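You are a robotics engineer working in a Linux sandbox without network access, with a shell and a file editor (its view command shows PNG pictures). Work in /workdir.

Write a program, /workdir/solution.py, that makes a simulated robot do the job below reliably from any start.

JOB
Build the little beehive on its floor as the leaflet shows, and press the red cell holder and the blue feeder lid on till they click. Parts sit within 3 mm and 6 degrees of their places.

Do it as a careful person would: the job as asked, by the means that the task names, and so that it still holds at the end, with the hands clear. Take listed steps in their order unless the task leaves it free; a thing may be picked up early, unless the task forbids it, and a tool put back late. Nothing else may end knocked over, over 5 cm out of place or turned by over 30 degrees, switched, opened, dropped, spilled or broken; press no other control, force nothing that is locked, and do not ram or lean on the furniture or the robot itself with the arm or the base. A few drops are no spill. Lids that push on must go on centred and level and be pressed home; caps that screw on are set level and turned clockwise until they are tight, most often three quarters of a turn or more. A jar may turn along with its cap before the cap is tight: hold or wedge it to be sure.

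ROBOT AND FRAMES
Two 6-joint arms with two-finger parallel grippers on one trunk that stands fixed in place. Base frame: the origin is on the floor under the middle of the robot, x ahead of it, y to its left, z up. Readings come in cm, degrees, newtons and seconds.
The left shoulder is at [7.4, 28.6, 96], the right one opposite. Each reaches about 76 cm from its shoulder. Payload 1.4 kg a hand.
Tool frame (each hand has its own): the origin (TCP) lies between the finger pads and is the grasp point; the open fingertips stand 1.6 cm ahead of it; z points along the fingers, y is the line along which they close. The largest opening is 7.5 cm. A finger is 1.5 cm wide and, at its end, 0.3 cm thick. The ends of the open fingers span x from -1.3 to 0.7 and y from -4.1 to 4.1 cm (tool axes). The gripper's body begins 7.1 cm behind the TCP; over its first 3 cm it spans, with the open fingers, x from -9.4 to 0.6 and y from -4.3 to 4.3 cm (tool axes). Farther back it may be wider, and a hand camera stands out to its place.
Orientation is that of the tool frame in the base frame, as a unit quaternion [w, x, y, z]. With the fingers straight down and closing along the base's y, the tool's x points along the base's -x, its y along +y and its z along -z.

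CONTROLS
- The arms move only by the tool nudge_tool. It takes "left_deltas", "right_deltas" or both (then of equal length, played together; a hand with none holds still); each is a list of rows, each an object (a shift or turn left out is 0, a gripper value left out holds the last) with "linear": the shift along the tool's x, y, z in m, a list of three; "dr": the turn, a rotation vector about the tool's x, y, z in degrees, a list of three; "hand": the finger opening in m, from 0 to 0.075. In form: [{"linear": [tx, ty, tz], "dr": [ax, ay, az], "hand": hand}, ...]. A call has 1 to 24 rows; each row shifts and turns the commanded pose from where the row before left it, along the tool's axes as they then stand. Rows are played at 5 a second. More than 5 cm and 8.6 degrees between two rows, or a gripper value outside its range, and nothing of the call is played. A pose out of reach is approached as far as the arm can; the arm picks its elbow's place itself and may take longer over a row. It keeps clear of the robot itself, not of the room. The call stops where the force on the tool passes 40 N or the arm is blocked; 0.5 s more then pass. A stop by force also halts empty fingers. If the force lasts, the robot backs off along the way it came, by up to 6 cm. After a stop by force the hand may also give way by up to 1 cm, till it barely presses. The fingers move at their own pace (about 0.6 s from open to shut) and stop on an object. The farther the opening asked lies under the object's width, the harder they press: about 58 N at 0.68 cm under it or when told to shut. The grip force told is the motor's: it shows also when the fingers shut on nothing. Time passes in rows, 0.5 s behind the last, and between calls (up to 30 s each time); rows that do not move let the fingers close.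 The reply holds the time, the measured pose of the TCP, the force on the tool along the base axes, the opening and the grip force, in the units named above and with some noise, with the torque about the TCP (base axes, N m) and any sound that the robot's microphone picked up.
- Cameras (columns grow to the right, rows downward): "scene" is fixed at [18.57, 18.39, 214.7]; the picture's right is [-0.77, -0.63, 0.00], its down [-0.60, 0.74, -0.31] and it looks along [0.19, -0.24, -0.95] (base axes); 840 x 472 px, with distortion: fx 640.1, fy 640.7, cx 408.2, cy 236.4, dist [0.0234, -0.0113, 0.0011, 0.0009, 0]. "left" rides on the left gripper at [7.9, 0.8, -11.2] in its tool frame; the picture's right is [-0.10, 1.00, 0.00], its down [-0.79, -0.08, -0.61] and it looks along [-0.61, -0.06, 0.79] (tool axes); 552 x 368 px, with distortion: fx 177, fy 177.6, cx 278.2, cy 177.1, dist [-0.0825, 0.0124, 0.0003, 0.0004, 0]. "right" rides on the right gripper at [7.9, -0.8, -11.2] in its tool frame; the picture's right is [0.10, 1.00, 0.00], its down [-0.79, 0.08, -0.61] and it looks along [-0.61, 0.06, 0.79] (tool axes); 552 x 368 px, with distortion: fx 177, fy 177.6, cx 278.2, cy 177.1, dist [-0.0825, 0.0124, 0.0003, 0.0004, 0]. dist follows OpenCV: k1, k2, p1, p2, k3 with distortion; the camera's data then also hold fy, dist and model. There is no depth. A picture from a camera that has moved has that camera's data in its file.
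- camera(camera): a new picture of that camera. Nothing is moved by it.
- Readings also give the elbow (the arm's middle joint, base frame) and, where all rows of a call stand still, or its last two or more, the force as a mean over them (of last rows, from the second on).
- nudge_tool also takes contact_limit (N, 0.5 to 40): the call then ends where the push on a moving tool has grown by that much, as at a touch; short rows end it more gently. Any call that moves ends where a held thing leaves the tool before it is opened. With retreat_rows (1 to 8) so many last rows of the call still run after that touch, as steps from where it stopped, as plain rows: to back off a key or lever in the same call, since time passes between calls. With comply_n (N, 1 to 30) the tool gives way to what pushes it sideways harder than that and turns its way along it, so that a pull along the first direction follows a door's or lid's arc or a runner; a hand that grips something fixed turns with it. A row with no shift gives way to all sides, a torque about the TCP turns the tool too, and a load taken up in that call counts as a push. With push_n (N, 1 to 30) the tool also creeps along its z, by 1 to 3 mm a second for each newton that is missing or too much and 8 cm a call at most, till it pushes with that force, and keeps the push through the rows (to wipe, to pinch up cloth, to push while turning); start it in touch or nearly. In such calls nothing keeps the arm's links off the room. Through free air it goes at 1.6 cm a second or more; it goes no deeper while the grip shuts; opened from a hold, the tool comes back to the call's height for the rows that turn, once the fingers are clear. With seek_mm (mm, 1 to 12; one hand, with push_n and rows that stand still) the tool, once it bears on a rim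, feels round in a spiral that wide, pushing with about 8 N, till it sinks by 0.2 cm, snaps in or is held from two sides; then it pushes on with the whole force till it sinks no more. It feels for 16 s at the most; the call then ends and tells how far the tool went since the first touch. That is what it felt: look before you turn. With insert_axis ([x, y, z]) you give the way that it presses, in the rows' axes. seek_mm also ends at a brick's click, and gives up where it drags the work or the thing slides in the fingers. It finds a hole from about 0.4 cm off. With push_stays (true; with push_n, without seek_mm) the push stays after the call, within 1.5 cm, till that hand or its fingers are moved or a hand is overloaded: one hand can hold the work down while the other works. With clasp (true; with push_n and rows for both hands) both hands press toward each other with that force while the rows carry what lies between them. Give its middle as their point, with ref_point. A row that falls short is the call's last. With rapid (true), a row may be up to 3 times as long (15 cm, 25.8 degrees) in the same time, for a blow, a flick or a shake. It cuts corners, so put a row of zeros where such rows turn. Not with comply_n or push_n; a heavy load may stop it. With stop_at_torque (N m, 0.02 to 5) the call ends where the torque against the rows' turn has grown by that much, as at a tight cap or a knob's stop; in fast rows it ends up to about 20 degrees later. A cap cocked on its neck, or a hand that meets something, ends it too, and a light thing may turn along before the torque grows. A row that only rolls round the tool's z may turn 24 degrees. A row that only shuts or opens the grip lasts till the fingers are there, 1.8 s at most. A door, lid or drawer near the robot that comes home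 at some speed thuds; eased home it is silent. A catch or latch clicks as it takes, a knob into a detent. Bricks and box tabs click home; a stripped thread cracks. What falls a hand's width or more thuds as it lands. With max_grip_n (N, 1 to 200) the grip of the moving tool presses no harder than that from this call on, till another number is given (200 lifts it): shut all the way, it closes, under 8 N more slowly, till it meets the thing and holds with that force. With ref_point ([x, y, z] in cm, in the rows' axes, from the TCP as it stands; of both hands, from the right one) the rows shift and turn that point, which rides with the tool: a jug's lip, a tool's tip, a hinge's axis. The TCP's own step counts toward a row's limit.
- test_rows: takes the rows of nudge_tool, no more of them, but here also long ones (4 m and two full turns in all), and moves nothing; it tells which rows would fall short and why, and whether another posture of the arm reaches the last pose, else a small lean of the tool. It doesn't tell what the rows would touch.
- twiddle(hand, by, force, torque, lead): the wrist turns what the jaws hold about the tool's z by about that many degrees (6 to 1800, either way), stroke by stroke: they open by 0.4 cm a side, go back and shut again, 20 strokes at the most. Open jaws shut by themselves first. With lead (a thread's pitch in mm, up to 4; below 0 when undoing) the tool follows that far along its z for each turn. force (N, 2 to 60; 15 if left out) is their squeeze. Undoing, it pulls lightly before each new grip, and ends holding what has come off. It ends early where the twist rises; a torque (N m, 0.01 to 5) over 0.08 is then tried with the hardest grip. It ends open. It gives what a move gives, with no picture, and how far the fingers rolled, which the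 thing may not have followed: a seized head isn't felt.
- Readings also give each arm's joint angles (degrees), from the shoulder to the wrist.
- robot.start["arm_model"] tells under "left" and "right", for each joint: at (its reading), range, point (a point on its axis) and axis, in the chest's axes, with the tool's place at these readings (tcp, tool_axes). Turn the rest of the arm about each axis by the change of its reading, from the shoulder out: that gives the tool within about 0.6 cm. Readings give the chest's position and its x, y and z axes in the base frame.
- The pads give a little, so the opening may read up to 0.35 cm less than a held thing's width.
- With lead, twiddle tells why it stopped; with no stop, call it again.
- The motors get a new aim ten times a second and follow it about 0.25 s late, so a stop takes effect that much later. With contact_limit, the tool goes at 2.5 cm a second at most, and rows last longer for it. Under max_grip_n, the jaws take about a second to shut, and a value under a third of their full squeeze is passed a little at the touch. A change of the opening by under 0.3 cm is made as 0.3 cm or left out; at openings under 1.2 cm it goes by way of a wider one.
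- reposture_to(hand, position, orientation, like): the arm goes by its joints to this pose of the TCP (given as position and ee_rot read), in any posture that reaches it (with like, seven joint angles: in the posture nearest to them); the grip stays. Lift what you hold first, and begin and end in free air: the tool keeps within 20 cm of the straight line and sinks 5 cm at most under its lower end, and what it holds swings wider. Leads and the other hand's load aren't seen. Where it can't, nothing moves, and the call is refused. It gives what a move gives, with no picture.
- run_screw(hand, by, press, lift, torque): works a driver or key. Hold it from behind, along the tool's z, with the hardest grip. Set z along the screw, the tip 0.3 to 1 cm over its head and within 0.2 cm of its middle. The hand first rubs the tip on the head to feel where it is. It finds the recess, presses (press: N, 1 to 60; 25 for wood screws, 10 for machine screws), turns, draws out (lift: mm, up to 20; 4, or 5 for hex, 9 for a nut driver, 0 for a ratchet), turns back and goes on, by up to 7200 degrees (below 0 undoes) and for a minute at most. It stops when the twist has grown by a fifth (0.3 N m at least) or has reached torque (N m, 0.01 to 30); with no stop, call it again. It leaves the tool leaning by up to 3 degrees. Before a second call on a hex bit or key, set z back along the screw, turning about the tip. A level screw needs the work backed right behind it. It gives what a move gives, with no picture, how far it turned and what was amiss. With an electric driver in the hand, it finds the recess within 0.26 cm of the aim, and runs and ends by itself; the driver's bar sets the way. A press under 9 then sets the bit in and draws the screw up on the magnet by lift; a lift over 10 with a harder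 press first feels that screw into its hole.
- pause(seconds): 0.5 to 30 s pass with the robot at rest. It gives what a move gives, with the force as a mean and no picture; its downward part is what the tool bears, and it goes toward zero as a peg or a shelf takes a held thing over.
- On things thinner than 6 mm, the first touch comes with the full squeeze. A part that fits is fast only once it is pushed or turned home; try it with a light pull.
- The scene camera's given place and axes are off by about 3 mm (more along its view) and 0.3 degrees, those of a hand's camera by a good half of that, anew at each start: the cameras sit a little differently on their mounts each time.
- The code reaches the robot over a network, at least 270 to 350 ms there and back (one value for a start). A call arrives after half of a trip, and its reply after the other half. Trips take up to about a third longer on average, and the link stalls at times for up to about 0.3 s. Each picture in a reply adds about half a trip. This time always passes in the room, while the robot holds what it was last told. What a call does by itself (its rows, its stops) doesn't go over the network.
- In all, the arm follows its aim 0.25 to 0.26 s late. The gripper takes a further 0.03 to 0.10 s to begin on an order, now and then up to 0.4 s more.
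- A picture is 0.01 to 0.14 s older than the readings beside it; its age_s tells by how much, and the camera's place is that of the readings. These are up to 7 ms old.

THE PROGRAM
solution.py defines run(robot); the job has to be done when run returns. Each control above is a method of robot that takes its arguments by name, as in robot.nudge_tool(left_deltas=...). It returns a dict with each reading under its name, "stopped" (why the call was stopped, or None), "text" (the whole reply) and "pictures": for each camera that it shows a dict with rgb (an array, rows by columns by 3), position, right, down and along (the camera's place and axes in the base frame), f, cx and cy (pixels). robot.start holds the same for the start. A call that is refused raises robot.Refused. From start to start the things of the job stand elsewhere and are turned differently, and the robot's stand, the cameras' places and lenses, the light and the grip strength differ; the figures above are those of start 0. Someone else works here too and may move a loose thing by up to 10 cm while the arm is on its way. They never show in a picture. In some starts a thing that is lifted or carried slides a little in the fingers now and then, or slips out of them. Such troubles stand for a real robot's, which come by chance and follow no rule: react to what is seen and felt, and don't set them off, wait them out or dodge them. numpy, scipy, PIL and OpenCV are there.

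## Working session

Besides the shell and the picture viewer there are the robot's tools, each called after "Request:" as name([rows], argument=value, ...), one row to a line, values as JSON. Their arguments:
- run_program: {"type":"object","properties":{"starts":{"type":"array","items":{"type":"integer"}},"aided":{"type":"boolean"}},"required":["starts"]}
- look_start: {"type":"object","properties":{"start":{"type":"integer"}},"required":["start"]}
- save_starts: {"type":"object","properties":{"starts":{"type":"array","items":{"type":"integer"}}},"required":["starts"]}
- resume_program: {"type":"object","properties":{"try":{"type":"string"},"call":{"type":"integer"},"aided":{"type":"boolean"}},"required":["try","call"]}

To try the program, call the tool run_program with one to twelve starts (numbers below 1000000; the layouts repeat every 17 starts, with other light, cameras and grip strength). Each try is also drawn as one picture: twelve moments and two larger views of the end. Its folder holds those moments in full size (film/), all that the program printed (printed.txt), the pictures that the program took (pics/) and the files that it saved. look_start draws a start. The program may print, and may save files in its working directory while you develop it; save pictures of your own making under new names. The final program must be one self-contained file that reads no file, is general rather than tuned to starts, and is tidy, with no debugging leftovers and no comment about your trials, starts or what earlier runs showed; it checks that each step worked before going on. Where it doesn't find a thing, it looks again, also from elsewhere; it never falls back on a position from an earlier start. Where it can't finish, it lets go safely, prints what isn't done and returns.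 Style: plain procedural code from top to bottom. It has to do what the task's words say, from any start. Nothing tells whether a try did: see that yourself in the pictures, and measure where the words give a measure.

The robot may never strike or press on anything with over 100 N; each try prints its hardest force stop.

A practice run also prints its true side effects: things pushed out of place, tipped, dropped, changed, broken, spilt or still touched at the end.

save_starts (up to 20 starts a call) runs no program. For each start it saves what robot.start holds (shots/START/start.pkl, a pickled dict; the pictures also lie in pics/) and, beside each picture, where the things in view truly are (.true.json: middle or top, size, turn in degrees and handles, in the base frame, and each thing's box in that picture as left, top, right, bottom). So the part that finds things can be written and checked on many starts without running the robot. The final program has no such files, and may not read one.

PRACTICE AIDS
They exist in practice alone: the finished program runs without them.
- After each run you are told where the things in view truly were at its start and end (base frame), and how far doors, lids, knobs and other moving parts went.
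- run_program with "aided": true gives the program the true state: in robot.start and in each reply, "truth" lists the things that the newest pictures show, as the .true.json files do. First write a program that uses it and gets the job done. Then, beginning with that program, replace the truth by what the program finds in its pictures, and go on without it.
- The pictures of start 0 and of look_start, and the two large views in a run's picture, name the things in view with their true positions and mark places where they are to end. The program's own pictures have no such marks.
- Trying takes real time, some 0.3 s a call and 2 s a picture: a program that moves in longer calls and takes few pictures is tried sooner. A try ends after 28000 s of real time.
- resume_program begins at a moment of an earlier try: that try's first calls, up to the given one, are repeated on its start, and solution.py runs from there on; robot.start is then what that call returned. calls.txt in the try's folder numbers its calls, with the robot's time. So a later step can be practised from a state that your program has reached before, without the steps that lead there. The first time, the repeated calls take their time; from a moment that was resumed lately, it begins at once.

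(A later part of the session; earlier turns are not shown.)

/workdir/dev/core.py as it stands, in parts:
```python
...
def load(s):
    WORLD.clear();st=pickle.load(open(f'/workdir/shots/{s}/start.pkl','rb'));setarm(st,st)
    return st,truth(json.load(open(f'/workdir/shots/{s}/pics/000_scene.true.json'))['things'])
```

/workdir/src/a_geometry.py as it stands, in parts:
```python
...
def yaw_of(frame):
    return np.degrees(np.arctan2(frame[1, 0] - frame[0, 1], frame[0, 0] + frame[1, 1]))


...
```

```bash
cd /workdir; cat dev/core.py dev/tf.py; cat solution.py; cat shots/0/pics/*scene*.true.json | head -c 5000
```

```text
import sys,glob,pickle,json,time
sys.path.insert(0,'/workdir/dev')
for f in sorted(glob.glob('/workdir/src/*.py')): exec(compile(open(f).read(),f,'exec'))
np.set_printoptions(precision=2,suppress=True,linewidth=170)
TN={'hive floor':'floor','floor grille':'grille','entrance block':'block','brood box':'box','dummy board':'dummy','crown board':'crown','feeder dish':'dish','feeder cup':'cup','hive roof':'roof','queen cell holder':'holder','feeder lid':'lid','frame stand':'stand'}
def truth(th):
    out={};k=0
    for t in th:
        n=TN.get(t['name'])
        if t['name']=='comb frame': k+=1;n=f'frame {k}'
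        if n is None: continue
        out[n]=shifted(*t['centre'][:2],t['foot_top_z'][0])@turned(z=t['yaw'])@shifted(y=1.5*(n=='floor'))
    return out
def draw(view,names,sc=2,flip=True):
    im=cv2.resize(view['image'].astype(np.uint8)[...,::-1],None,fx=sc,fy=sc,interpolation=cv2.INTER_CUBIC)
    for n,(p,a) in visible_edges(view,names).items():
        for u in project(view,carried(where(n),p))[0]:
            cv2.circle(im,tuple(np.rint(((u+.5)*sc-.5)*8).astype(int).tolist()),5,(255,0,255),-1,cv2.LINE_AA,3)
    return np.ascontiguousarray(im[::-1,::-1]) if flip and 'scene' not in view['camera'] else im
def save(ims,nc,name='s'):
    H=max(i.shape[0] for i in ims);W=max(i.shape[1] for i in ims)
    ims=[np.pad(i,((0,H-i.shape[0]),(0,W-i.shape[1]),(0,0))) for i in ims]
    while len(ims)%nc: ims.append(ims[0]*0)
    cv2.imwrite(f'/workdir/v/{name}.png',np.vstack([np.hstack(ims[i:i+nc]) for i in range(0,len(ims),nc)]))
def setarm(r,st):
    for h in HANDS:
        ARMS[h].update(joints=read_joints(r,h),opening=r[h+'_opening']);put(h,tool_at(h,ARMS[h]['joints']))
        WORLD[h+' camera']={'parent':h,'pose':inverse(tool_at(h,read_joints(st,h)))@camera_pose(st['pictures'][h])}
    put('scene camera',camera_pose(st['pictures']['scene']))
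def plot(series,title='',W=300,H=220):
    im=np.full((H,W,3),255,np.uint8);lo=min(np.min(s) for s in series);hi=max(np.max(s) for s in series)+1e-6;n=max(len(s) for s in series)
    for s,c in zip(series,[(0,0,0),(0,0,255),(255,0,0),(0,160,0),(200,0,200),(0,140,255)]):
        P=np.c_[10+np.arange(len(s))*(W-20)/max(1,n-1),H-10-(np.array(s)-lo)/(hi-lo)*(H-35)].astype(np.int32)
        cv2.polylines(im,[P],False,c,1,cv2.LINE_AA)
        for p in P: cv2.circle(im,tuple(p.tolist()),1,c,-1)
    cv2.putText(im,f'{title} {lo:.2f}..{hi:.2f}',(5,15),0,.45,(0,0,0),1);cv2.rectangle(im,(0,0),(W-1,H-1),(128,128,128));return im
def load(s):
    WORLD.clear();st=pickle.load(open(f'/workdir/shots/{s}/start.pkl','rb'));setarm(st,st)
    return st,truth(json.load(open(f'/workdir/shots/{s}/pics/000_scene.true.json'))['things'])
from core import *
import os
for s in map(int,sys.argv[1:]):
    _,T=load(s);st,log=pickle.load(open(f'runs/008_start{s}/log.pkl','rb'));r,P=log[int(os.environ.get('K',1))];setarm(r,st)
    V={c:make_view(c,P[c]) for c in P}
    for v in V.values(): learn_table_tint(v)
    GROUND['bare'][:]=0;GROUND['seen'][:]=0;map_ground(V['scene']);t=time.time();out=[];views=[V['scene']];todo=['roof','crown','floor','stand','box','hands','leaflet','dish','grille','lid','block','holder','cup'];again=[]
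    while todo:
        n=todo.pop(0)
        if n=='hands':
            for h in HANDS:
                sp=np.array([.6,.6,.6,1.2,1.2,1.2]);E=where(h);aim_by_colour(V[h],h)
                for k in range(3): lock_on([V[h]],things(),h,sp/(1+k*k))
            views=list(V.values())
            sps={h:sp for h in HANDS};sps.update({k:table_spread(k,.5,2) for k in things() if WORLD[k]['parent'] is None});sps['scene camera']=np.array([.3,.3,.4,.3,.3,.3])
            r=refine(views,things(),sps,{k:WORLD[k]['pose'] for k in sps});out.append('| %.2f'%(sum(a*b for a,b in r.values())/sum(a for a,b in r.values())));todo=again+todo;[map_ground(v) for v in views];continue
        rest=shifted(z=74)
        if n=='leaflet': rest=shifted(z=74)@turned(x=60)@shifted(y=15.3)
        if n=='stand':
            put(n,rest)
            for k,p in IN_STAND.items(): put(k,rest@p,'stand')
        sc,P=search(views,n,rest);put(n,P)
        if n in T:
            fold=len(PARTS[n]['turns']) if n in PARTS else 2
            e=length((P-T[n])[:2,3]);a=abs(wrapped(yaw_of(P)-yaw_of(T[n]),360/fold))*(fold<3)
            out.append(f"{n[:3]} {sc:.2f}"+(f" BAD({e:.0f},{a:.0f})" if e>1.8 or a>5 else ''))
        else: out.append(f'{n[:3]} {sc:.2f} t{tilt_of(P):.0f} z{P[2,3]:.0f}')
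        if sc<.25:
            for k in family(n): del WORLD[k]
            if len(views)==1: again.append(n)
    print(s,round(time.time()-t),' '.join(out),flush=True)
    save([draw(v,things(),1) for v in views],3,f'f{s}');pickle.dump(WORLD,open(f'dev/w{s}.pkl','wb'))
"""Builds the little beehive as its leaflet shows.

Every part has a shape model whose edges are fitted to the cameras' pictures. The fits tell where the parts are, where
the hands truly are and how a part sits in the fingers; the hands are steered by them. Lengths are in cm, angles in
degrees, poses are 4 x 4 matrices, and a part's origin is the middle of its underside.
"""
import itertools

import cv2
import numpy as np
from scipy.spatial import ConvexHull
from scipy.spatial.transform import Rotation

# ---------------------------------------------------------------------------------------------------------- geometry

UP = np.array([0.0, 0.0, 1.0])


def pose(place=(0, 0, 0), axes=np.eye(3)):
    out = np.eye(4)
    out[:3, :3], out[:3, 3] = axes, place
    return out


def turned(x=0.0, y=0.0, z=0.0):
    """The pose that turns by the rotation vector (x, y, z)."""
    return pose(axes=cv2.Rodrigues(np.radians([float(x), float(y), float(z)]))[0])


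def shifted(x=0.0, y=0.0, z=0.0):
    return pose((x, y, z))


def stepped(step):
    """The pose of a step: three shifts and a rotation vector."""
    return shifted(*step[:3]) @ turned(*step[3:])


def inverse(frame):
    return pose(-frame[:3, :3].T @ frame[:3, 3], frame[:3, :3].T)


def step_between(first, second):
    """The step, in the first pose's axes, that leads to the second."""
    change = inverse(first) @ second
    return np.r_[change[:3, 3], Rotation.from_matrix(change[:3, :3]).as_rotvec(degrees=True)]


def between(first, second, share):
    return first @ stepped(step_between(first, second) * share)


def carried(frame, points):
    return points @ frame[:3, :3].T + frame[:3, 3]


def into(frame, points):
    return (points - frame[:3, 3]) @ frame[:3, :3]


def length(vectors):
    return np.sqrt(np.sum(np.square(vectors), axis=-1))


def unit(vectors):
    return vectors / (length(vectors)[..., None] + 1e-12)


def yaw_of(frame):
    return np.degrees(np.arctan2(frame[1, 0] - frame[0, 1], frame[0, 0] + frame[1, 1]))


def tilt_of(frame):
    return np.degrees(np.arccos(np.clip(frame[2, 2], -1, 1)))


def wrapped(angle, period=360.0):
    return (angle + period / 2) % period - period / 2


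# --------------------------------------------------------------------------------------------------------------- arms
# Joint angles are counted here as: swing, shoulder, elbow, wrist pitch, wrist yaw, roll; the same way on both arms.

HANDS = ("left", "right")
ARM_FOOT = {"left": np.array([6.0, 30.0, 96.0]), "right": np.array([6.0, -30.0, 96.0])}
LINKS = np.array([[0, 0, 0], [2, 0, 0], [0, 0, 26.4], [-6, 0, 24.5], [0, 0, 7.4], [0, 0, 0], [4.4, 0, 16.63]])
JOINT_AXES = np.eye(3)[[2, 1, 1, 1, 0, 2]]
JOINT_LOW = np.array([-140.0, -88.0, 14.0, -88.0, -88.0, -118.0])
JOINT_HIGH = np.array([140.0, 118.0, 175.0, 88.0, 88.0, 118.0])


def joint_frames(hand, joints):
    """The frames of the six joints and, last, of the tool."""
    frames = [pose(ARM_FOOT[hand])]
    for link, axis, angle in zip(LINKS, JOINT_AXES, joints):
        frames.append(frames[-1] @ shifted(*link) @ turned(*axis * angle))
    return frames[1:] + [frames[-1] @ shifted(*LINKS[6])]


def tool_at(hand, joints):
    return joint_frames(hand, joints)[6]


def joints_for(hand, tools):
    """The joint angles for one tool pose or a stack of them; out of reach, the elbow's angle falls under its range."""
    axes = tools[..., :3, :3]
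    wrist = tools[..., :3, 3] - axes @ LINKS[6] - ARM_FOOT[hand]
    swing = np.arctan2(wrist[..., 1], wrist[..., 0])
    cos, sin = np.cos(swing)[..., None], np.sin(swing)[..., None]
    outward, sideways = cos * axes[..., 0, :] + sin * axes[..., 1, :], cos * axes[..., 1, :] - sin * axes[..., 0, :]
    pitch = np.arctan2(outward[..., 2], axes[..., 2, 2]) % (2 * np.pi)
    out = length(wrist[..., :2]) - LINKS[1, 0] - LINKS[4, 2] * np.sin(pitch)
    up = wrist[..., 2] - LINKS[4, 2] * np.cos(pitch)
    upper, fore = length(LINKS[2:4])
    cos_bend = (out ** 2 + up ** 2 - upper ** 2 - fore ** 2) / (2 * upper * fore)
    bend = np.arccos(np.clip(cos_bend, -1, 1)) - np.maximum(cos_bend - 1, 0)
    shoulder = np.arctan2(out, up) - np.arctan2(fore * np.sin(bend), upper + fore * np.cos(bend))
    elbow = bend - np.arctan2(LINKS[3, 0], LINKS[3, 2])
    yaw, roll = np.arcsin(np.clip(-sideways[..., 2], -1, 1)), np.arctan2(sideways[..., 0], sideways[..., 1])
    return np.degrees(np.stack([swing, shoulder, elbow, pitch - shoulder - elbow, yaw, roll], axis=-1))


def jacobian(hand, joints):
    """The tool's shift and turn, in the base's axes, for a degree of each joint."""
    frames = joint_frames(hand, joints)
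    axes = np.array([frame[:3, :3] @ axis for frame, axis in zip(frames, JOINT_AXES)])
    levers = frames[6][:3, 3] - np.array([frame[:3, 3] for frame in frames[:6]])
    return np.vstack([np.radians(np.cross(axes, levers)).T, axes.T])


def read_tool(reply, hand):
    return pose(reply[hand + "_position"], Rotation.from_quat(np.roll(reply[hand + "_ee_rot"], -1)).as_matrix())


def read_joints(reply, hand):
    """The joint angles, from their own coarse readings and the finer reading of the tool's position."""
    side = 1 if hand == "right" else -1
    joints = (np.delete(reply[hand + "_joint angles"], 2) - [0, 0, 0, 0, 90, 0]) * [side, 1, 1, 1, side, side]
    chest = pose(reply["chest position"], np.transpose(reply["chest axes"])) @ shifted(z=-ARM_FOOT[hand][2])
    missing = into(chest, np.array(reply[hand + "_position"])) - tool_at(hand, joints)[:3, 3]
    rates = jacobian(hand, joints)[:3]
    return joints + rates.T @ np.linalg.solve(rates @ rates.T + 0.03 * np.eye(3), missing)


def row_between(first, second):
    step = step_between(first, second)
    return {"linear": (step[:3] / 100).tolist(), "dr": step[3:].tolist()}


def tool_pose(place, heading=0.0, pitch=0.0, roll=0.0):
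    """The tool with its fingers down, then pitched toward the heading and rolled about the fingers."""
    return shifted(*place) @ turned(z=heading) @ turned(y=180 - pitch) @ turned(z=roll)
import pickle
def run(robot):
    Q={h:joints_for(h,read_tool(robot.start,h)) for h in HANDS};log=[]
    for q in ([-15,-25,110,75,0,0],[15,-25,110,75,0,0],[-20,25,55,85,0,0]):
        rows={}
        for h in HANDS:
            g=np.array(q,float)*[1 if h=='left' else -1,1,1,1,1,1]
            P=[tool_at(h,x) for x in np.linspace(Q[h],g,17)];rows[h+'_deltas']=[row_between(a,b) for a,b in zip(P,P[1:])]+[{},{}];Q[h]=g
        r=robot.nudge_tool(**rows)
        if r['stopped']: print(r['stopped'])
        log.append((r,{c:robot.camera(camera=c)['pictures'][c] for c in (('left','right','scene') if len(log)<2 else HANDS)}))
    pickle.dump((robot.start,log),open('log.pkl','wb'))
{"time_s": 0.0, "things": [{"name": "hive floor", "centre": [57.9, -14.2, 75.9], "size": [17.8, 16.0, 3.9], "yaw": -86.0, "tilt": 0, "foot_top_z": [74.0, 77.9], "box": [312, 167, 406, 260]}, {"name": "floor grille", "centre": [37.2, -5.5, 74.8], "size": [9.6, 6.6, 1.6], "yaw": -95.0, "tilt": 0, "foot_top_z": [74.0, 75.6], "box": [404, 277, 434, 312]}, {"name": "entrance block", "centre": [44.3, -15.2, 74.8], "size": [6.8, 1.2, 1.6], "yaw": 51.0, "tilt": 0, "foot_top_z": [74.0, 75.5], "box": [397, 244, 427, 256]}, {"name": "brood box", "centre": [64.3, -39.0, 78.9], "size": [17.8, 13.0, 9.8], "yaw": 119.0, "tilt": 0, "foot_top_z": [74.0, 83.7], "box": [376, 73, 445, 166]}, {"name": "comb frame", "centre": [40.5, -32.5, 79.0], "size": [1.6, 12.0, 7.6], "yaw": -92.0, "tilt": 0, "foot_top_z": [75.2, 82.8], "box": [452, 173, 498, 219]}, {"name": "comb frame", "centre": [40.4, -35.9, 79.0], "size": [1.6, 12.0, 7.6], "yaw":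 -92.0, "tilt": 0, "foot_top_z": [75.2, 82.8], "box": [462, 163, 508, 205]}, {"name": "comb frame", "centre": [40.1, -42.7, 79.0], "size": [1.6, 12.0, 7.6], "yaw": -92.0, "tilt": 0, "foot_top_z": [75.2, 82.8], "box": [481, 143, 527, 184]}, {"name": "comb frame", "centre": [40.0, -46.1, 79.0], "size": [1.6, 12.0, 7.6], "yaw": -92.0, "tilt": 0, "foot_top_z": [75.2, 82.8], "box": [491, 132, 537, 173]}, {"name": "dummy board", "centre": [40.3, -39.3, 79.0], "size": [1.6, 12.0, 7.6], "yaw": -92.0, "tilt": 0, "foot_top_z": [75.2, 82.8], "box": [471, 153, 517, 195]}, {"name": "crown board", "centre": [40.6, 11.2, 75.2], "size": [17.8, 13.0, 2.4], "yaw": -85.0, "tilt": 0, "foot_top_z": [74.0, 76.4], "box": [300, 300, 373, 403]}, {"name": "feeder dish", "centre": [36.3, -18.6, 75.5], "size": [6.0, 6.0, 3.0], "yaw": -104.0, "tilt": 0, "foot_top_z": [74.0, 77.0], "box": [435, 245, 463, 273]}, {"name": "feeder cup", "centre": [48.9, -26.9, 74.9], "size": [2.5, 2.5, 1.9], "yaw": -166.0, "tilt": 0, "foot_top_z": [74.0, 75.9], "box": [424, 195, 434, 207]}, {"name": "hive roof", "centre": [61.8, 12.2, 77.9], "size": [20.0, 15.2, 7.8], "yaw": -170.0, "tilt": 0, "foot_top_z": [74.0, 81.8], "box": [210, 237, 329, 344]}, {"name": "queen cell holder", "centre": [43.9, -23.3, 75.0], "size": [2.8, 2.8, 2.0], "yaw": -117.0, "tilt": 0, "foot_top_z": [74.0, 76.0], "box": [430, 218, 443, 231]}, {"name": "feeder lid", "centre": [52.8, 28.3, 74.9], "size": [6.0, 6.0, 1.8], "yaw": -175.0, "tilt": 0, "foot_top_z": [74.0, 75.8], "box": [239, 362, 267, 391]}, {"name": "frame stand", "centre": [40.3, -39.3, 78.1], "size": [17.0, 12.6, 8.2], "yaw": -92.0, "tilt": 0, "foot_top_z": [74.0, 82.2], "box": [447, 131, 539, 228]}]}
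```

View /workdir/start0/pics/000_scene.png

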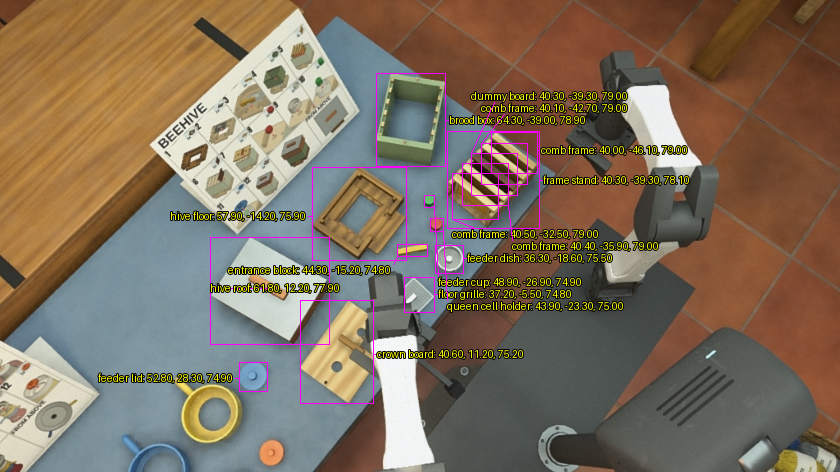

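```bash
cd /workdir; git add -A src dev/*.py >/dev/null 2>&1; git commit -qm "wip" ; ls v | head -80; cat dev/explib.py dev/e4.py dev/e5.py; ls runs; ls runs/007_start*/ ; cat runs/007_start*/printed.txt | head -60
```

```text
a.png
b.png
c.png
f0.png
f1.png
f10.png
f11.png
f12.png
f13.png
f14.png
f15.png
f16.png
f2.png
f3.png
f4.png
f5.png
f6.png
f7.png
f8.png
f9.png
s.png
s1.png
s2.png
import numpy as np, pickle, time
from scipy.spatial.transform import Rotation as Ro
np.set_printoptions(precision=2,suppress=True,linewidth=150)
def rot(ax,deg):
    v=np.zeros(3);v['xyz'.index(ax)]=np.radians(deg);return Ro.from_rotvec(v).as_matrix()
def pose(R=np.eye(3),p=(0,0,0)):
    T=np.eye(4);T[:3,:3]=R;T[:3,3]=p;return T
def inv(T): return pose(T[:3,:3].T,-T[:3,:3].T@T[:3,3])
def read(r,h):
    w,x,y,z=r[h+'_ee_rot'];return pose(Ro.from_quat([x,y,z,w]).as_matrix(),r[h+'_position'])
def quat(R):
    x,y,z,w=Ro.from_matrix(R).as_quat();return [w,x,y,z]
DOWN=np.diag([-1.,1,-1])
def tool(p,yaw=0,pitch=0,roll=0):
    return pose(rot('z',yaw)@rot('y',-pitch)@DOWN@rot('z',roll),p)
def ik(h,T):
    s=1 if h=='right' else -1
    W=T[:3,3]-4.4*T[:3,0]-16.63*T[:3,2]-np.array([6,-30*s,96])
    a1=np.degrees(np.arctan2(W[1],W[0]));M=rot('z',-a1)@T[:3,:3]
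    ph=np.degrees(np.arctan2(M[0,2],M[2,2]))%360;a6=np.degrees(np.arcsin(-M[1,2]));a7=np.degrees(np.arctan2(M[1,0],M[1,1]))
    r=np.hypot(W[0],W[1])-2-7.4*np.sin(np.radians(ph));z=W[2]-7.4*np.cos(np.radians(ph))
    d=np.hypot(r,z);L1,L2=26.4,25.22
    if d>L1+L2: return None
    b=np.degrees(np.arccos((d*d-L1*L1-L2*L2)/(2*L1*L2)))
    q2=np.degrees(np.arctan2(r,z)-np.arctan2(L2*np.sin(np.radians(b)),L1+L2*np.cos(np.radians(b))));q4=b+13.76
    q=np.array([s*a1,q2,0,q4,ph-q2-q4,90+s*a6,s*a7])
    if abs(q[4])>88 or abs(q[6])>118 or q[3]>175 or q[1]>118 or abs(q[5]-90)>88: return None
    return q
def rows_to(A,B,step=3.,turn=7.,hand=None):
    rv=Ro.from_matrix(A[:3,:3].T@B[:3,:3]).as_rotvec();d=B[:3,3]-A[:3,3]
    n=max(1,int(np.ceil(max(np.linalg.norm(d)/step,np.degrees(np.linalg.norm(rv))/turn))))
    out=[];R=A[:3,:3]
    for i in range(n):
        row={'linear':list(R.T@d/n/100),'dr':list(np.degrees(rv)/n)}
        if hand is not None: row['hand']=hand/100
        out.append(row);R=R@Ro.from_rotvec(rv/n).as_matrix()
    return out
def diff(A,B):
    return B[:3,3]-A[:3,3], np.degrees(Ro.from_matrix(B[:3,:3]@A[:3,:3].T).as_rotvec())
import pickle
np.set_printoptions(precision=2,suppress=True,linewidth=150)
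def run(robot):
    C={h:read_tool(robot.start,h) for h in HANDS};log=[];fr=[]
    def go(h,B,hand=None,pause=True):
        q0,q1=joints_for(h,C[h]),joints_for(h,B)
        if (q1<JOINT_LOW).any() or (q1>JOINT_HIGH).any(): print('no ik',h,B[:3,3],q1);return
        s=step_between(C[h],B);n=int(max(1,np.ceil(max(length(s[:3])/3,length(s[3:])/6))))
        P=[between(C[h],B,i/n) for i in range(n+1)];rows=[row_between(a,b) for a,b in zip(P,P[1:])]
        if hand is not None: rows[0]['hand']=hand/100;rows+=[{},{},{}]
        while rows:
            r=robot.nudge_tool(**{h+'_deltas':rows[:24]});rows=rows[24:]
            if r['stopped']: print(r['stopped'])
        C[h]=B
        fr.append((h,q1,read_joints(r,h),r[h+'_contact_force'],r['t']))
        return r
    def shot(h,name=''):
        r=robot.pause(seconds=0.5);p=robot.camera(camera=h);log.append((name,h,r,p))
    go('left',tool_pose([30,35,100]))
    for k,B in enumerate([tool_pose([51,-5,84],25,12),tool_pose([46,-8,88],-35,5)]):
        go('right',B);q0=joints_for('right',B)
        amp=np.array([1,-1,1,1,1.5,2.5])
        for i,a in enumerate(list(np.arange(0,2.01,.2))+list(np.arange(1.8,-2.01,-.2))+list(np.arange(-1.8,1.01,.2))):
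            go('right',tool_at('right',q0+a*amp))
            if i%5==0: shot('right','sweep')
    go('right',tool_pose([45,-20,100],10,10))
    for o in (7.5,4,1.5,0):
        go('right',C['right'],o);shot('right','open');go('left',C['left'],o);shot('left','open')
    go('right',tool_pose([42,-12,100],0,0),7.5)
    go('left',tool_pose([40,18,108],-80,10),0);shot('left','grip')
    go('left',tool_pose([42,8,116],-80,10),0);shot('left','grip')
    go('right',tool_pose([42,-12,100],80,0),7.5);shot('left','grip')
    go('left',tool_pose([40,18,108],-80,10),0);shot('left','grip')
    go('right',tool_pose([42,-14,100],-80,0),7.5);shot('left','grip');shot('scene')
    pickle.dump(log,open('log.pkl','wb'));pickle.dump(fr,open('fr.pkl','wb'))
import pickle
np.set_printoptions(precision=2,suppress=True,linewidth=150)
def run(robot):
    C={h:read_tool(robot.start,h) for h in HANDS};fr=[]
    def go(h,B,hand=None,tag='',sp=3,**kw):
        q0,q1=joints_for(h,C[h]),joints_for(h,B)
        if (q1<JOINT_LOW).any() or (q1>JOINT_HIGH).any(): print('no ik',h,B[:3,3],q1);return
        s=step_between(C[h],B);n=int(max(1,np.ceil(max(length(s[:3])/sp,length(s[3:])/6))))
        P=[between(C[h],B,i/n) for i in range(n+1)];rows=[row_between(a,b) for a,b in zip(P,P[1:])]
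        if hand is not None: rows[0]['hand']=hand/100;rows+=[{},{},{}]
        while rows:
            r=robot.nudge_tool(**{h+'_deltas':rows[:24]},**kw);rows=rows[24:]
            if r['stopped']: print(tag,r['stopped'])
        C[h]=B;fr.append((tag,h,B,r))
        return r
    def raw(tag,rows,**kw):
        r=robot.nudge_tool(right_deltas=rows,**kw);fr.append((tag,'right',C['right'],r))
        print(tag,r['right_position'],r['right_contact_force'],r['stopped'],round(r['t'],1));return r
    h='right'
    go('left',tool_pose([30,35,100]))
    for k,B in enumerate([tool_pose([45,-14,88],20,0),tool_pose([43,-4,88],30,15),tool_pose([51,-5,84],25,25),tool_pose([30,-15,86],-30,0)]):
        go(h,shifted(z=8)@B,0,tag=f'up{k}')
        go(h,shifted(z=2)@B,tag=f'down{k}')
        for i in range(14): go(h,shifted(z=-.2)@C[h],tag=f'down{k}')
        for i in range(3): go(h,C[h],tag=f'down{k}')
        for i in range(2): fr.append((f'down{k}',h,C[h],robot.pause(seconds=1)))
        go(h,shifted(z=8)@B,tag=f'up{k}');r=go(h,B,tag=f'loop{k}')
        for d in ([0,0,0],[.3,0,0],[.3,.3,0],[0,0,0]):
            G=shifted(*d)@B
            for i in range(4):
                R=tool_at(h,read_joints(r,h));e=step_between(R,G);r=go(h,C[h]@stepped(.8*e),tag=f'loop{k}');fr[-1]+=(G,)
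    B=tool_pose([37.5,-11,79],0,0)
    go(h,shifted(z=10)@B);go(h,B,tag='B')
    dn=lambda z:{'linear':[0,0,z/100]}
    raw('touch',[dn(.5)]*12,contact_limit=4)
    raw('still',[{},{}]);raw('up',[dn(-1)]*3);raw('still',[{},{}])
    raw('down',[dn(1)]*2)
    r=raw('push5',[{}]*8,push_n=5);print(r['text'][-400:]);raw('still',[{},{}]);raw('up',[dn(-1)]*3)
    raw('down',[dn(1)]*2)
    r=raw('push15',[{}]*8,push_n=15);raw('still',[{},{}]);raw('up',[dn(-1)]*3)
    raw('down',[dn(1)]*2)
    r=raw('seek',[{}]*2,push_n=10,seek_mm=3);print(r['text']);raw('still',[{},{}]);raw('up',[dn(-1)]*3)
    raw('down',[dn(1)]*3);raw('down',[dn(.5)]);raw('down',[dn(.5)]);raw('down',[dn(.5)]);raw('down',[dn(.5)]);raw('down',[dn(.5)]);raw('up',[dn(-1)]*6)
    print(robot.test_rows(right_deltas=[{'linear':[0,0,.01]}])['text'])
    print(robot.test_rows(right_deltas=[{'linear':[-.5,0,0]}]))
    pickle.dump(fr,open('fr.pkl','wb'))
002_start0
003_start3
004_start3
005_start8
006_start3
007_start20
007_start3
008_start1
008_start10
008_start11
008_start12
008_start13
008_start14
008_start15
008_start2
008_start4
008_start5
008_start8
008_start9
runs/007_start20/:
calls.txt
film
film.png
fr.pkl
pics
printed.txt
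solution.py

runs/007_start3/:
calls.txt
film
film.png
fr.pkl
pics
printed.txt
solution.py
no ik right [ 45. -14.  96.] [22.09 50.59 36.42 92.99  0.    2.09]
no ik right [ 45. -14.  96.] [22.09 50.59 36.42 92.99  0.    2.09]
touch [38.19, -10.78, 75.61] [-0.1, 0.8, 1.6] stopped in row 11 (right hand): the force on the tool changed by as much as was asked; the commanded pose now lies on the row's line, as far along as the tool got 189.3
still [38.19, -10.78, 75.61] [0.8, 0.1, 0.9] None 190.6
up [37.51, -11.2, 77.39] [-0.5, -0.1, -1.7] None 192.1
still [37.37, -11.26, 77.43] [0.0, 1.3, -1.6] None 193.3
down [38.12, -10.83, 77.23] [-1.1, -1.0, 0.7] None 194.6
push5 [38.57, -10.58, 75.58] [-1.5, -0.6, 6.8] None 197.0
-0.6, 6.8]
right_mean force: [-0.83, -0.77, 2.37]
right_wrist_torque: [0.0, 0.06, 0.01]
right_opening: 0.0
right_grasp_force: 43.0
right_joint angles: [27.6, 44.9, 0.0, 95.4, 37.8, 90.0, 28.5]
right_elbow: [24.3, -20.39, 114.69]
right joints allow a turn about the tool's z of: [90.0, -150.0]
chest position: [-0.02, 0.01, 96.01]
chest axes: [[1.0, 0.0, 0.0001], [0.0, 1.0, 0.0], [-0.0001, 0.0, 1.0]]
still [38.57, -10.58, 75.58] [-1.3, -1.5, 6.2] None 198.3
up [37.75, -10.97, 75.96] [2.0, 0.1, -2.8] None 199.8
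down [38.44, -10.62, 75.83] [1.1, -0.5, 1.1] None 201.0
push15 [38.63, -10.49, 75.5] [-3.2, -2.3, 15.8] None 203.5
still [38.63, -10.49, 75.5] [-3.5, -2.6, 15.0] None 204.8
up [38.6, -10.54, 75.62] [1.8, 1.5, 2.3] None 206.2
down [38.59, -10.51, 75.55] [-2.3, -1.5, 9.4] None 207.5
seek [38.58, -10.49, 75.57] [0.2, -0.6, 10.3] None 224.6
t: 224.6
left_position: [29.74, 35.07, 100.06]
left_ee_rot: [-0.001, -0.001, 1.0, 0.002]
left_contact_force: [-0.1, -0.4, -0.8]
left_mean force: [-0.01, -0.04, 0.0]
left_wrist_torque: [0.0, -0.01, 0.02]
left_opening: 7.5
left_grasp_force: 0.0
left_joint angles: [-10.1, 3.2, 0.0, 96.7, 80.2, 90.2, -10.0]
left_elbow: [9.39, 30.6, 122.39]
right_position: [38.58, -10.49, 75.57]
right_ee_rot: [0.003, 0.005, 1.0, 0.005]
right_contact_force: [0.2, -0.6, 10.3]
right_mean force: [-1.77, -1.38, 9.72]
right_wrist_torque: [-0.05, -0.13, 0.12]
right_opening: 0.0
right_grasp_force: 42.6
right_joint angles: [27.6, 46.1, 0.0, 93.2, 40.1, 89.7, 28.2]
right_elbow: [24.59, -20.19, 114.3]
right joints allow a turn about the tool's z of: [90.0, -150.0]
the right tool went since the first touch: [-0.02, 0.0, -0.01]
chest position: [-0.03, 0.01, 96.01]
chest axes: [[1.0, 0.0, 0.0002], [0.0, 1.0, 0.0], [-0.0002, 0.0, 1.0]]
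still [38.58, -10.49, 75.57] [1.0, -0.4, 10.7] None 225.8
up [38.51, -10.55, 75.71] [3.2, 1.1, -1.4] None 227.2
down [38.41, -10.55, 75.55] [0.1, -1.6, 10.0] None 228.8
down [38.42, -10.56, 75.53] [1.3, -0.8, 11.6] None 229.9
down [38.42, -10.56, 75.51] [-1.5, -2.0, 14.5] None 231.0
down [38.42, -10.56, 75.5] [-1.7, -1.8, 15.9] None 232.1
down [38.42, -10.56, 75.47] [-3.3, -2.9, 17.8] None 233.2
down [38.42, -10.56, 75.45] [-4.1, -3.9, 21.8] None 234.2
up [38.42, -10.6, 76.13] [3.2, 0.8, -0.5] None 236.3
every row is in reach
{'stopped': None, 'text': "right hand would fall short: row 1 (row 1: the arm can't take that pose from this posture; short by 36.5 cm and 0.0 degrees; no clear posture reaches the last pose from here)", 'right hand would fall short': "row 1 (row 1: the arm can't take that pose from this posture; short by 36.5 cm and 0.0 degrees; no clear posture reaches the last pose from here)", 'truth': [{'name': 'hive floor', 'centre': [49.0, -6.6, 75.9], 'size': [17.8, 16.0, 3.9], 'yaw': -100.0, 'tilt': 0, 'foot_top_z': [74.0, 77.9]}, {'name': 'floor grille', 'centre': [27.0, 2.4, 74.8], 'size': [9.6, 6.6, 1.6], 'yaw': 169.0, 'tilt': 0, 'foot_top_z': [74.0, 75.6]}, {'name': 'entrance block', 'centre': [37.0, 2.1, 74.8], 'size': [6.8, 1.2, 1.6], 'yaw': -94.0, 'tilt': 0, 'foot_top_z': [74.0, 75.5]}, {'name': 'brood box', 'centre': [50.5, -31.7, 78.9], 'size': [17.8, 13.0, 9.8], 'yaw': 74.0, 'tilt': 0, 'foot_top_z': [74.0, 83.7]}, {'name': 'comb frame', 'centre': [31.7, -20.5, 79.0], 'size': [1.6, 12.0, 7.6], 'yaw': -85.0, 'tilt': 0, 'foot_top_z': [75.2, 82.8]}, {'name': 'comb frame', 'centre': [32.0, -23.9, 79.0], 'size': [1.6, 12.0, 7.6], 'yaw': -85.0, 'tilt': 0, 'foot_top_z': [75.2, 82.8]}, {'name': 'comb frame', 'centre': [32.6, -30.7, 79.0], 'size': [1.6, 12.0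, 7.6], 'yaw': -85.0, 'tilt': 0, 'foot_top_z': [75.2, 82.8]}, {'name': 'comb frame', 'centre': [32.9, -34.0, 79.0], 'size': [1.6, 12.0, 7.6], 'yaw': -85.0, 'tilt': 0, 'foot_top_z': [75.2, 82.8]}, {'name': 'dummy board', 'centre': [32.3, -27.3, 79.0], 'size': [1.6, 12.0, 7.6], 'yaw': -85.0, 'tilt': 0, 'foot_top_z': [75.2, 82.8]}, {'name': 'crown board', 'centre': [31.6, 17.7, 75.2], 'size': [17.8, 13.0, 2.4], 'yaw': -92.0, 'tilt': 0, 'foot_top_z': [74.0, 76.4]}, {'name': 'feeder dish', 'centre': [24.4, -8.9, 75.5], 'size': [6.0, 6.0, 3.0], 'yaw': -137.0, 'tilt': 0, 'foot_top_z': [74.0, 77.0]}, {'name': 'feeder cup', 'centre': [51.7, 10.5, 74.9], 'size': [2.5, 2.5, 1.9], 'yaw': -137.0, 'tilt': 0, 'foot_top_z': [74.0, 75.9]}, {'name': 'hive roof', 'centre': [50.4, 25.4, 77.9], 'size': [20.0, 15.2, 7.8], 'yaw': -1.0, 'tilt': 0, 'foot_top_z': [74.0, 81.8]}, {'name': 'queen cell holder', 'centre': [32.1, -9.6, 75.0], 'size': [2.8, 2.8, 2.0], 'yaw': 164.0, 'tilt': 0, 'foot_top_z': [74.0, 76.0]}, {'name': 'feeder lid', 'centre': [32.4, 35.4, 74.9], 'size': [6.0, 6.0, 1.8], 'yaw': 58.0, 'tilt': 0, 'foot_top_z': [74.0, 75.8]}, {'name': 'frame stand', 'centre': [32.3, -27.3, 78.1], 'size': [17.0, 12.6, 8.2], 'yaw': -85.0, 'tilt': 0, 'foot_top_z': [74.0, 82.2]}], 'pictures': {}}bash: git: command not found
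```

```bash
cd /workdir; mkdir -p bak; cp -r src bak/src_$(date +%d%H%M); cat dev/sheet.py dev/rect.py; ls -la v | head -40; ls runs/004_start3 runs/004_start3/pics | head -60
```

```text
import sys,pickle,numpy as np,cv2
log=pickle.load(open(sys.argv[1],'rb'));sc=float(sys.argv[2]);nc=int(sys.argv[3]);ids=list(map(int,sys.argv[4:]))
ims=[]
for i in ids:
    n,h,r,p=log[i];im=np.ascontiguousarray(p['pictures'][h]['rgb'][::-1,::-1,::-1])
    im=cv2.resize(im,None,fx=sc,fy=sc,interpolation=cv2.INTER_CUBIC);cv2.putText(im,str(i),(5,20),0,.7,(0,255,255),2);ims.append(im)
while len(ims)%nc: ims.append(ims[0]*0)
cv2.imwrite('/workdir/v/s.png',np.vstack([np.hstack(ims[i:i+nc]) for i in range(0,len(ims),nc)]))
import sys,pickle,numpy as np,cv2
sys.path.insert(0,'/workdir/dev')
from ba import *
T=pickle.load(open('dev/ba.pkl','rb'))
def proj(i,P,T=T):
    p=pics[i];Q=(P-T[i][:3,3])@T[i][:3,:3];x=Q[...,0]/Q[...,2];y=Q[...,1]/Q[...,2];r=x*x+y*y;k1,k2,p1,p2,_=p['dist'];k=1+k1*r+k2*r*r
    return np.stack([p['cx']+p['f']*(x*k+2*p1*x*y+p2*(r+2*x*x)),p['cy']+p['fy']*(y*k+p1*(r+2*y*y)+2*p2*x*y)],-1)
def rect(i,O,u,v,w,h,s,T=T):
    a,b=np.meshgrid((np.arange(int(w*s))+.5)/s-w/2,h/2-(np.arange(int(h*s))+.5)/s)
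    uv=proj(i,O+a[...,None]*u+b[...,None]*v,T).astype(np.float32)
    return cv2.remap(pics[i]['rgb'],uv,None,cv2.INTER_CUBIC)[...,::-1].copy()
def tri(obs):
    A=np.zeros((3,3));b=np.zeros(3);L=[]
    for i,(u,v) in obs:
        d=T[i][:3,:3]@rays(pics[i],np.array([[551-(u%828+.5)/1.5+.5,367-(v%552+.5)/1.5+.5]]))[0];M=np.eye(3)-np.outer(d,d);A+=M;b+=M@T[i][:3,3];L.append((M,T[i][:3,3]))
    X=np.linalg.solve(A,b);return X,[round(float(np.linalg.norm(M@(X-c))),2) for M,c in L]
if __name__=='__main__':
    print('floor far-left top',tri([(22,(391,327)),(23,(1207,348)),(24,(428,808)),(25,(1198,753)),(27,(1033,1410))]))
    print('floor far-right top',tri([(22,(578,454)),(24,(672,928)),(25,(1379,847)),(26,(495,1436)),(27,(1236,1354)),(29,(247,375))]))
    print('floor near-left top',tri([(22,(262,411)),(23,(994,472)),(24,(281,887)),(25,(1070,818)),(26,(164,1402))]))
    print('landing near-left',tri([(22,(249,493)),(24,(268,985)),(25,(1060,883)),(26,(136,1472))]))
    print('crown far-right',tri([(8,(583,326)),(11,(1562,301)),(14,(268,908)),(22,(73,348)),(24,(55,837))]))
    print('crown far-left',tri([(8,(337,338)),(11,(1356,311)),(38,(197,1287))]))
    print('roof far-right',tri([(5,(1309,1438)),(22,(246,221)),(14,(110,759))]))
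    print('box far-left',tri([(29,(337,319)),(30,(1210,338)),(25,(1578,791)),(26,(709,1373))]))
    print('box near-left',tri([(29,(203,462)),(30,(1036,541)),(25,(1569,962)),(26,(674,1612))]))
    print('box far-right',tri([(29,(546,388)),(30,(1479,424))]))
total 33020
drwxr-xr-x  2 agent agent    4096 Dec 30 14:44 .
drwxr-xr-x 10 agent agent    4096 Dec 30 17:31 ..
-rw-r--r--  1 agent agent 1012639 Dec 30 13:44 a.png
-rw-r--r--  1 agent agent 1216517 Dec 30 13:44 b.png
-rw-r--r--  1 agent agent 5701966 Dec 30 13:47 c.png
-rw-r--r--  1 agent agent  604034 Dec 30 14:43 f0.png
-rw-r--r--  1 agent agent 1401618 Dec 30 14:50 f1.png
-rw-r--r--  1 agent agent 1302094 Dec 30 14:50 f10.png
-rw-r--r--  1 agent agent 1314777 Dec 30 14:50 f11.png
-rw-r--r--  1 agent agent 1322977 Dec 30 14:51 f12.png
-rw-r--r--  1 agent agent 1380438 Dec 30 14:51 f13.png
-rw-r--r--  1 agent agent 1353636 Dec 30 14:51 f14.png
-rw-r--r--  1 agent agent 1387908 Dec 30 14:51 f15.png
-rw-r--r--  1 agent agent  681829 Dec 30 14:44 f16.png
-rw-r--r--  1 agent agent 1347308 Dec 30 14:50 f2.png
-rw-r--r--  1 agent agent  648561 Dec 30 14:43 f3.png
-rw-r--r--  1 agent agent 1334418 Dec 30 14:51 f4.png
-rw-r--r--  1 agent agent 1398800 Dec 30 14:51 f5.png
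-rw-r--r--  1 agent agent  630543 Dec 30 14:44 f6.png
-rw-r--r--  1 agent agent  559351 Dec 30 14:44 f7.png
-rw-r--r--  1 agent agent 1287524 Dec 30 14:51 f8.png
-rw-r--r--  1 agent agent 1333420 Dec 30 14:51 f9.png
-rw-r--r--  1 agent agent 3471652 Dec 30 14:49 s.png
-rw-r--r--  1 agent agent 2209226 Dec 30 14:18 s1.png
-rw-r--r--  1 agent agent  856634 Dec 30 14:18 s2.png
runs/004_start3:
calls.txt
film
film.png
log.pkl
pics
printed.txt
solution.py

runs/004_start3/pics:
000_left.json
000_left.png
000_right.json
000_right.png
000_scene.json
000_scene.png
011_right.json
011_right.png
015_right.json
015_right.png
018_right.json
018_right.png
032_left.json
032_left.png
036_left.json
036_left.png
045_left.json
045_left.png
049_left.json
049_left.png
053_left.json
053_left.png
056_left.json
056_left.png
060_left.json
060_left.png
064_left.json
064_left.png
067_left.json
067_left.png
071_left.json
071_left.png
075_left.json
075_left.png
078_left.json
078_left.png
082_left.json
082_left.png
085_left.json
085_left.png
089_left.json
089_left.png
092_left.json
092_left.png
096_left.json
096_left.png
100_left.json
100_left.png
103_right.json
103_right.png
```

```bash
cd /workdir; export OMP_NUM_THREADS=1 OPENBLAS_NUM_THREADS=1; cat > dev/t.py <<'E'
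from core import *
for s in range(17):
    st,T=load(s)
    print(s,' '.join(f"{n[:3]}({T[n][0,3]:.0f},{T[n][1,3]:.0f},{yaw_of(T[n]):.0f})" if n in('floor','box','stand','roof','crown','block','grille') else f"{n[:3]}({T[n][0,3]:.0f},{T[n][1,3]:.0f})" for n in ['floor','box','stand','roof','crown','block','grille','dish','lid','cup','holder'] if n in T))
E
python dev/t.py
```

```text
0 flo(59,-14,-86) box(64,-39,119) sta(40,-39,-92) roo(62,12,-170) cro(41,11,-85) blo(44,-15,51) gri(37,-6,-95) dis(36,-19) lid(53,28) cup(49,-27) hol(44,-23)
1 flo(62,-9,12) box(62,-32,-79) sta(40,-26,-88) roo(60,20,-72) cro(41,17,-90) blo(32,8,83) gri(38,-1,-87) dis(35,-11) lid(43,32) cup(50,-26) hol(46,3)
2 flo(58,-8,87) box(58,-32,-167) sta(39,-29,-90) roo(60,28,107) cro(36,20,-85) blo(42,-6,-93) gri(32,1,-18) dis(31,-13) lid(34,37) cup(46,-8) hol(48,-0)
3 flo(50,-7,-100) box(50,-32,74) sta(32,-27,-85) roo(50,25,-1) cro(32,18,-92) blo(37,2,-94) gri(27,2,169) dis(24,-9) lid(32,35) cup(52,10) hol(32,-10)
4 flo(61,-13,-85) box(56,-35,32) roo(58,16,-174) cro(36,12,-80) blo(29,-20,-127) gri(32,-6,-90) dis(40,-18) lid(38,32) cup(47,4) hol(42,-6)
5 flo(48,-5,-85) box(50,-28,9) sta(31,-30,-83) roo(53,18,-81) cro(30,20,-85) blo(34,-1,-89) gri(27,-0,-93) dis(27,-13) lid(37,36) cup(61,-5) hol(34,-14)
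6 flo(52,-3,96) box(62,-29,-88) sta(37,-28,-89) roo(59,25,13) cro(34,18,92) blo(40,4,-111) gri(31,1,-94) dis(31,-14) lid(39,38) cup(50,-33) hol(47,-16)
7 flo(54,-14,-171) box(62,-36,94) sta(46,-35,-83) roo(56,11,93) cro(34,11,-87) blo(40,-7,-90) gri(32,-8,-83) dis(28,-24) lid(35,32) cup(36,-20) hol(39,-14)
8 flo(69,-6,-109) box(70,-29,-97) roo(67,24,-96) cro(48,19,-84) blo(52,2,36) gri(42,0,-83) dis(43,-14) lid(44,39) cup(56,-34) hol(52,-10)
9 flo(50,-6,-80) box(56,-28,2) sta(39,-30,-88) roo(55,21,-89) cro(36,15,6) blo(64,-10,-94) gri(34,-1,-87) dis(30,-15) lid(38,37) cup(49,-38) hol(28,-31)
10 flo(53,-3,-16) box(56,-30,-92) sta(34,-30,-86) roo(56,22,-87) cro(36,17,-94) blo(39,-3,-93) gri(33,-4,97) dis(29,-16) lid(32,34) cup(43,-18) hol(45,-30)
11 flo(64,-16,-86) box(71,-41,-90) sta(48,-39,-85) roo(63,8,-96) cro(44,9,-85) blo(51,-15,-73) gri(43,-12,-86) dis(39,-24) lid(46,25) cup(38,-34) hol(49,-22)
12 flo(59,-8,-90) box(61,-31,-89) roo(61,14,-12) cro(41,16,-89) blo(44,3,-21) gri(35,0,-88) dis(37,-10) lid(43,38) cup(44,-2) hol(45,-10)
13 flo(45,-12,96) box(54,-38,90) sta(35,-36,-95) roo(60,23,-176) cro(30,17,-101) blo(45,7,-106) gri(26,0,99) dis(29,-18) lid(54,8) cup(46,-25) hol(60,-20)
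14 flo(53,-11,-180) box(52,-31,28) roo(52,22,-131) cro(31,20,-92) blo(39,1,152) gri(26,0,-84) dis(23,-14) lid(33,36) cup(59,4) hol(34,-13)
15 flo(63,-14,-178) box(62,-33,-87) sta(44,-33,-88) roo(67,15,-102) cro(46,17,-86) blo(52,1,-2) gri(43,-2,-81) dis(42,-20) lid(44,32) cup(50,-19) hol(50,-10)
16 flo(62,-7,11) box(65,-31,-83) sta(43,-30,-84) roo(60,11,180) cro(40,18,83) blo(46,-4,-116) gri(37,1,-89) dis(38,-14) lid(45,36) cup(32,-33) hol(48,-16)
```

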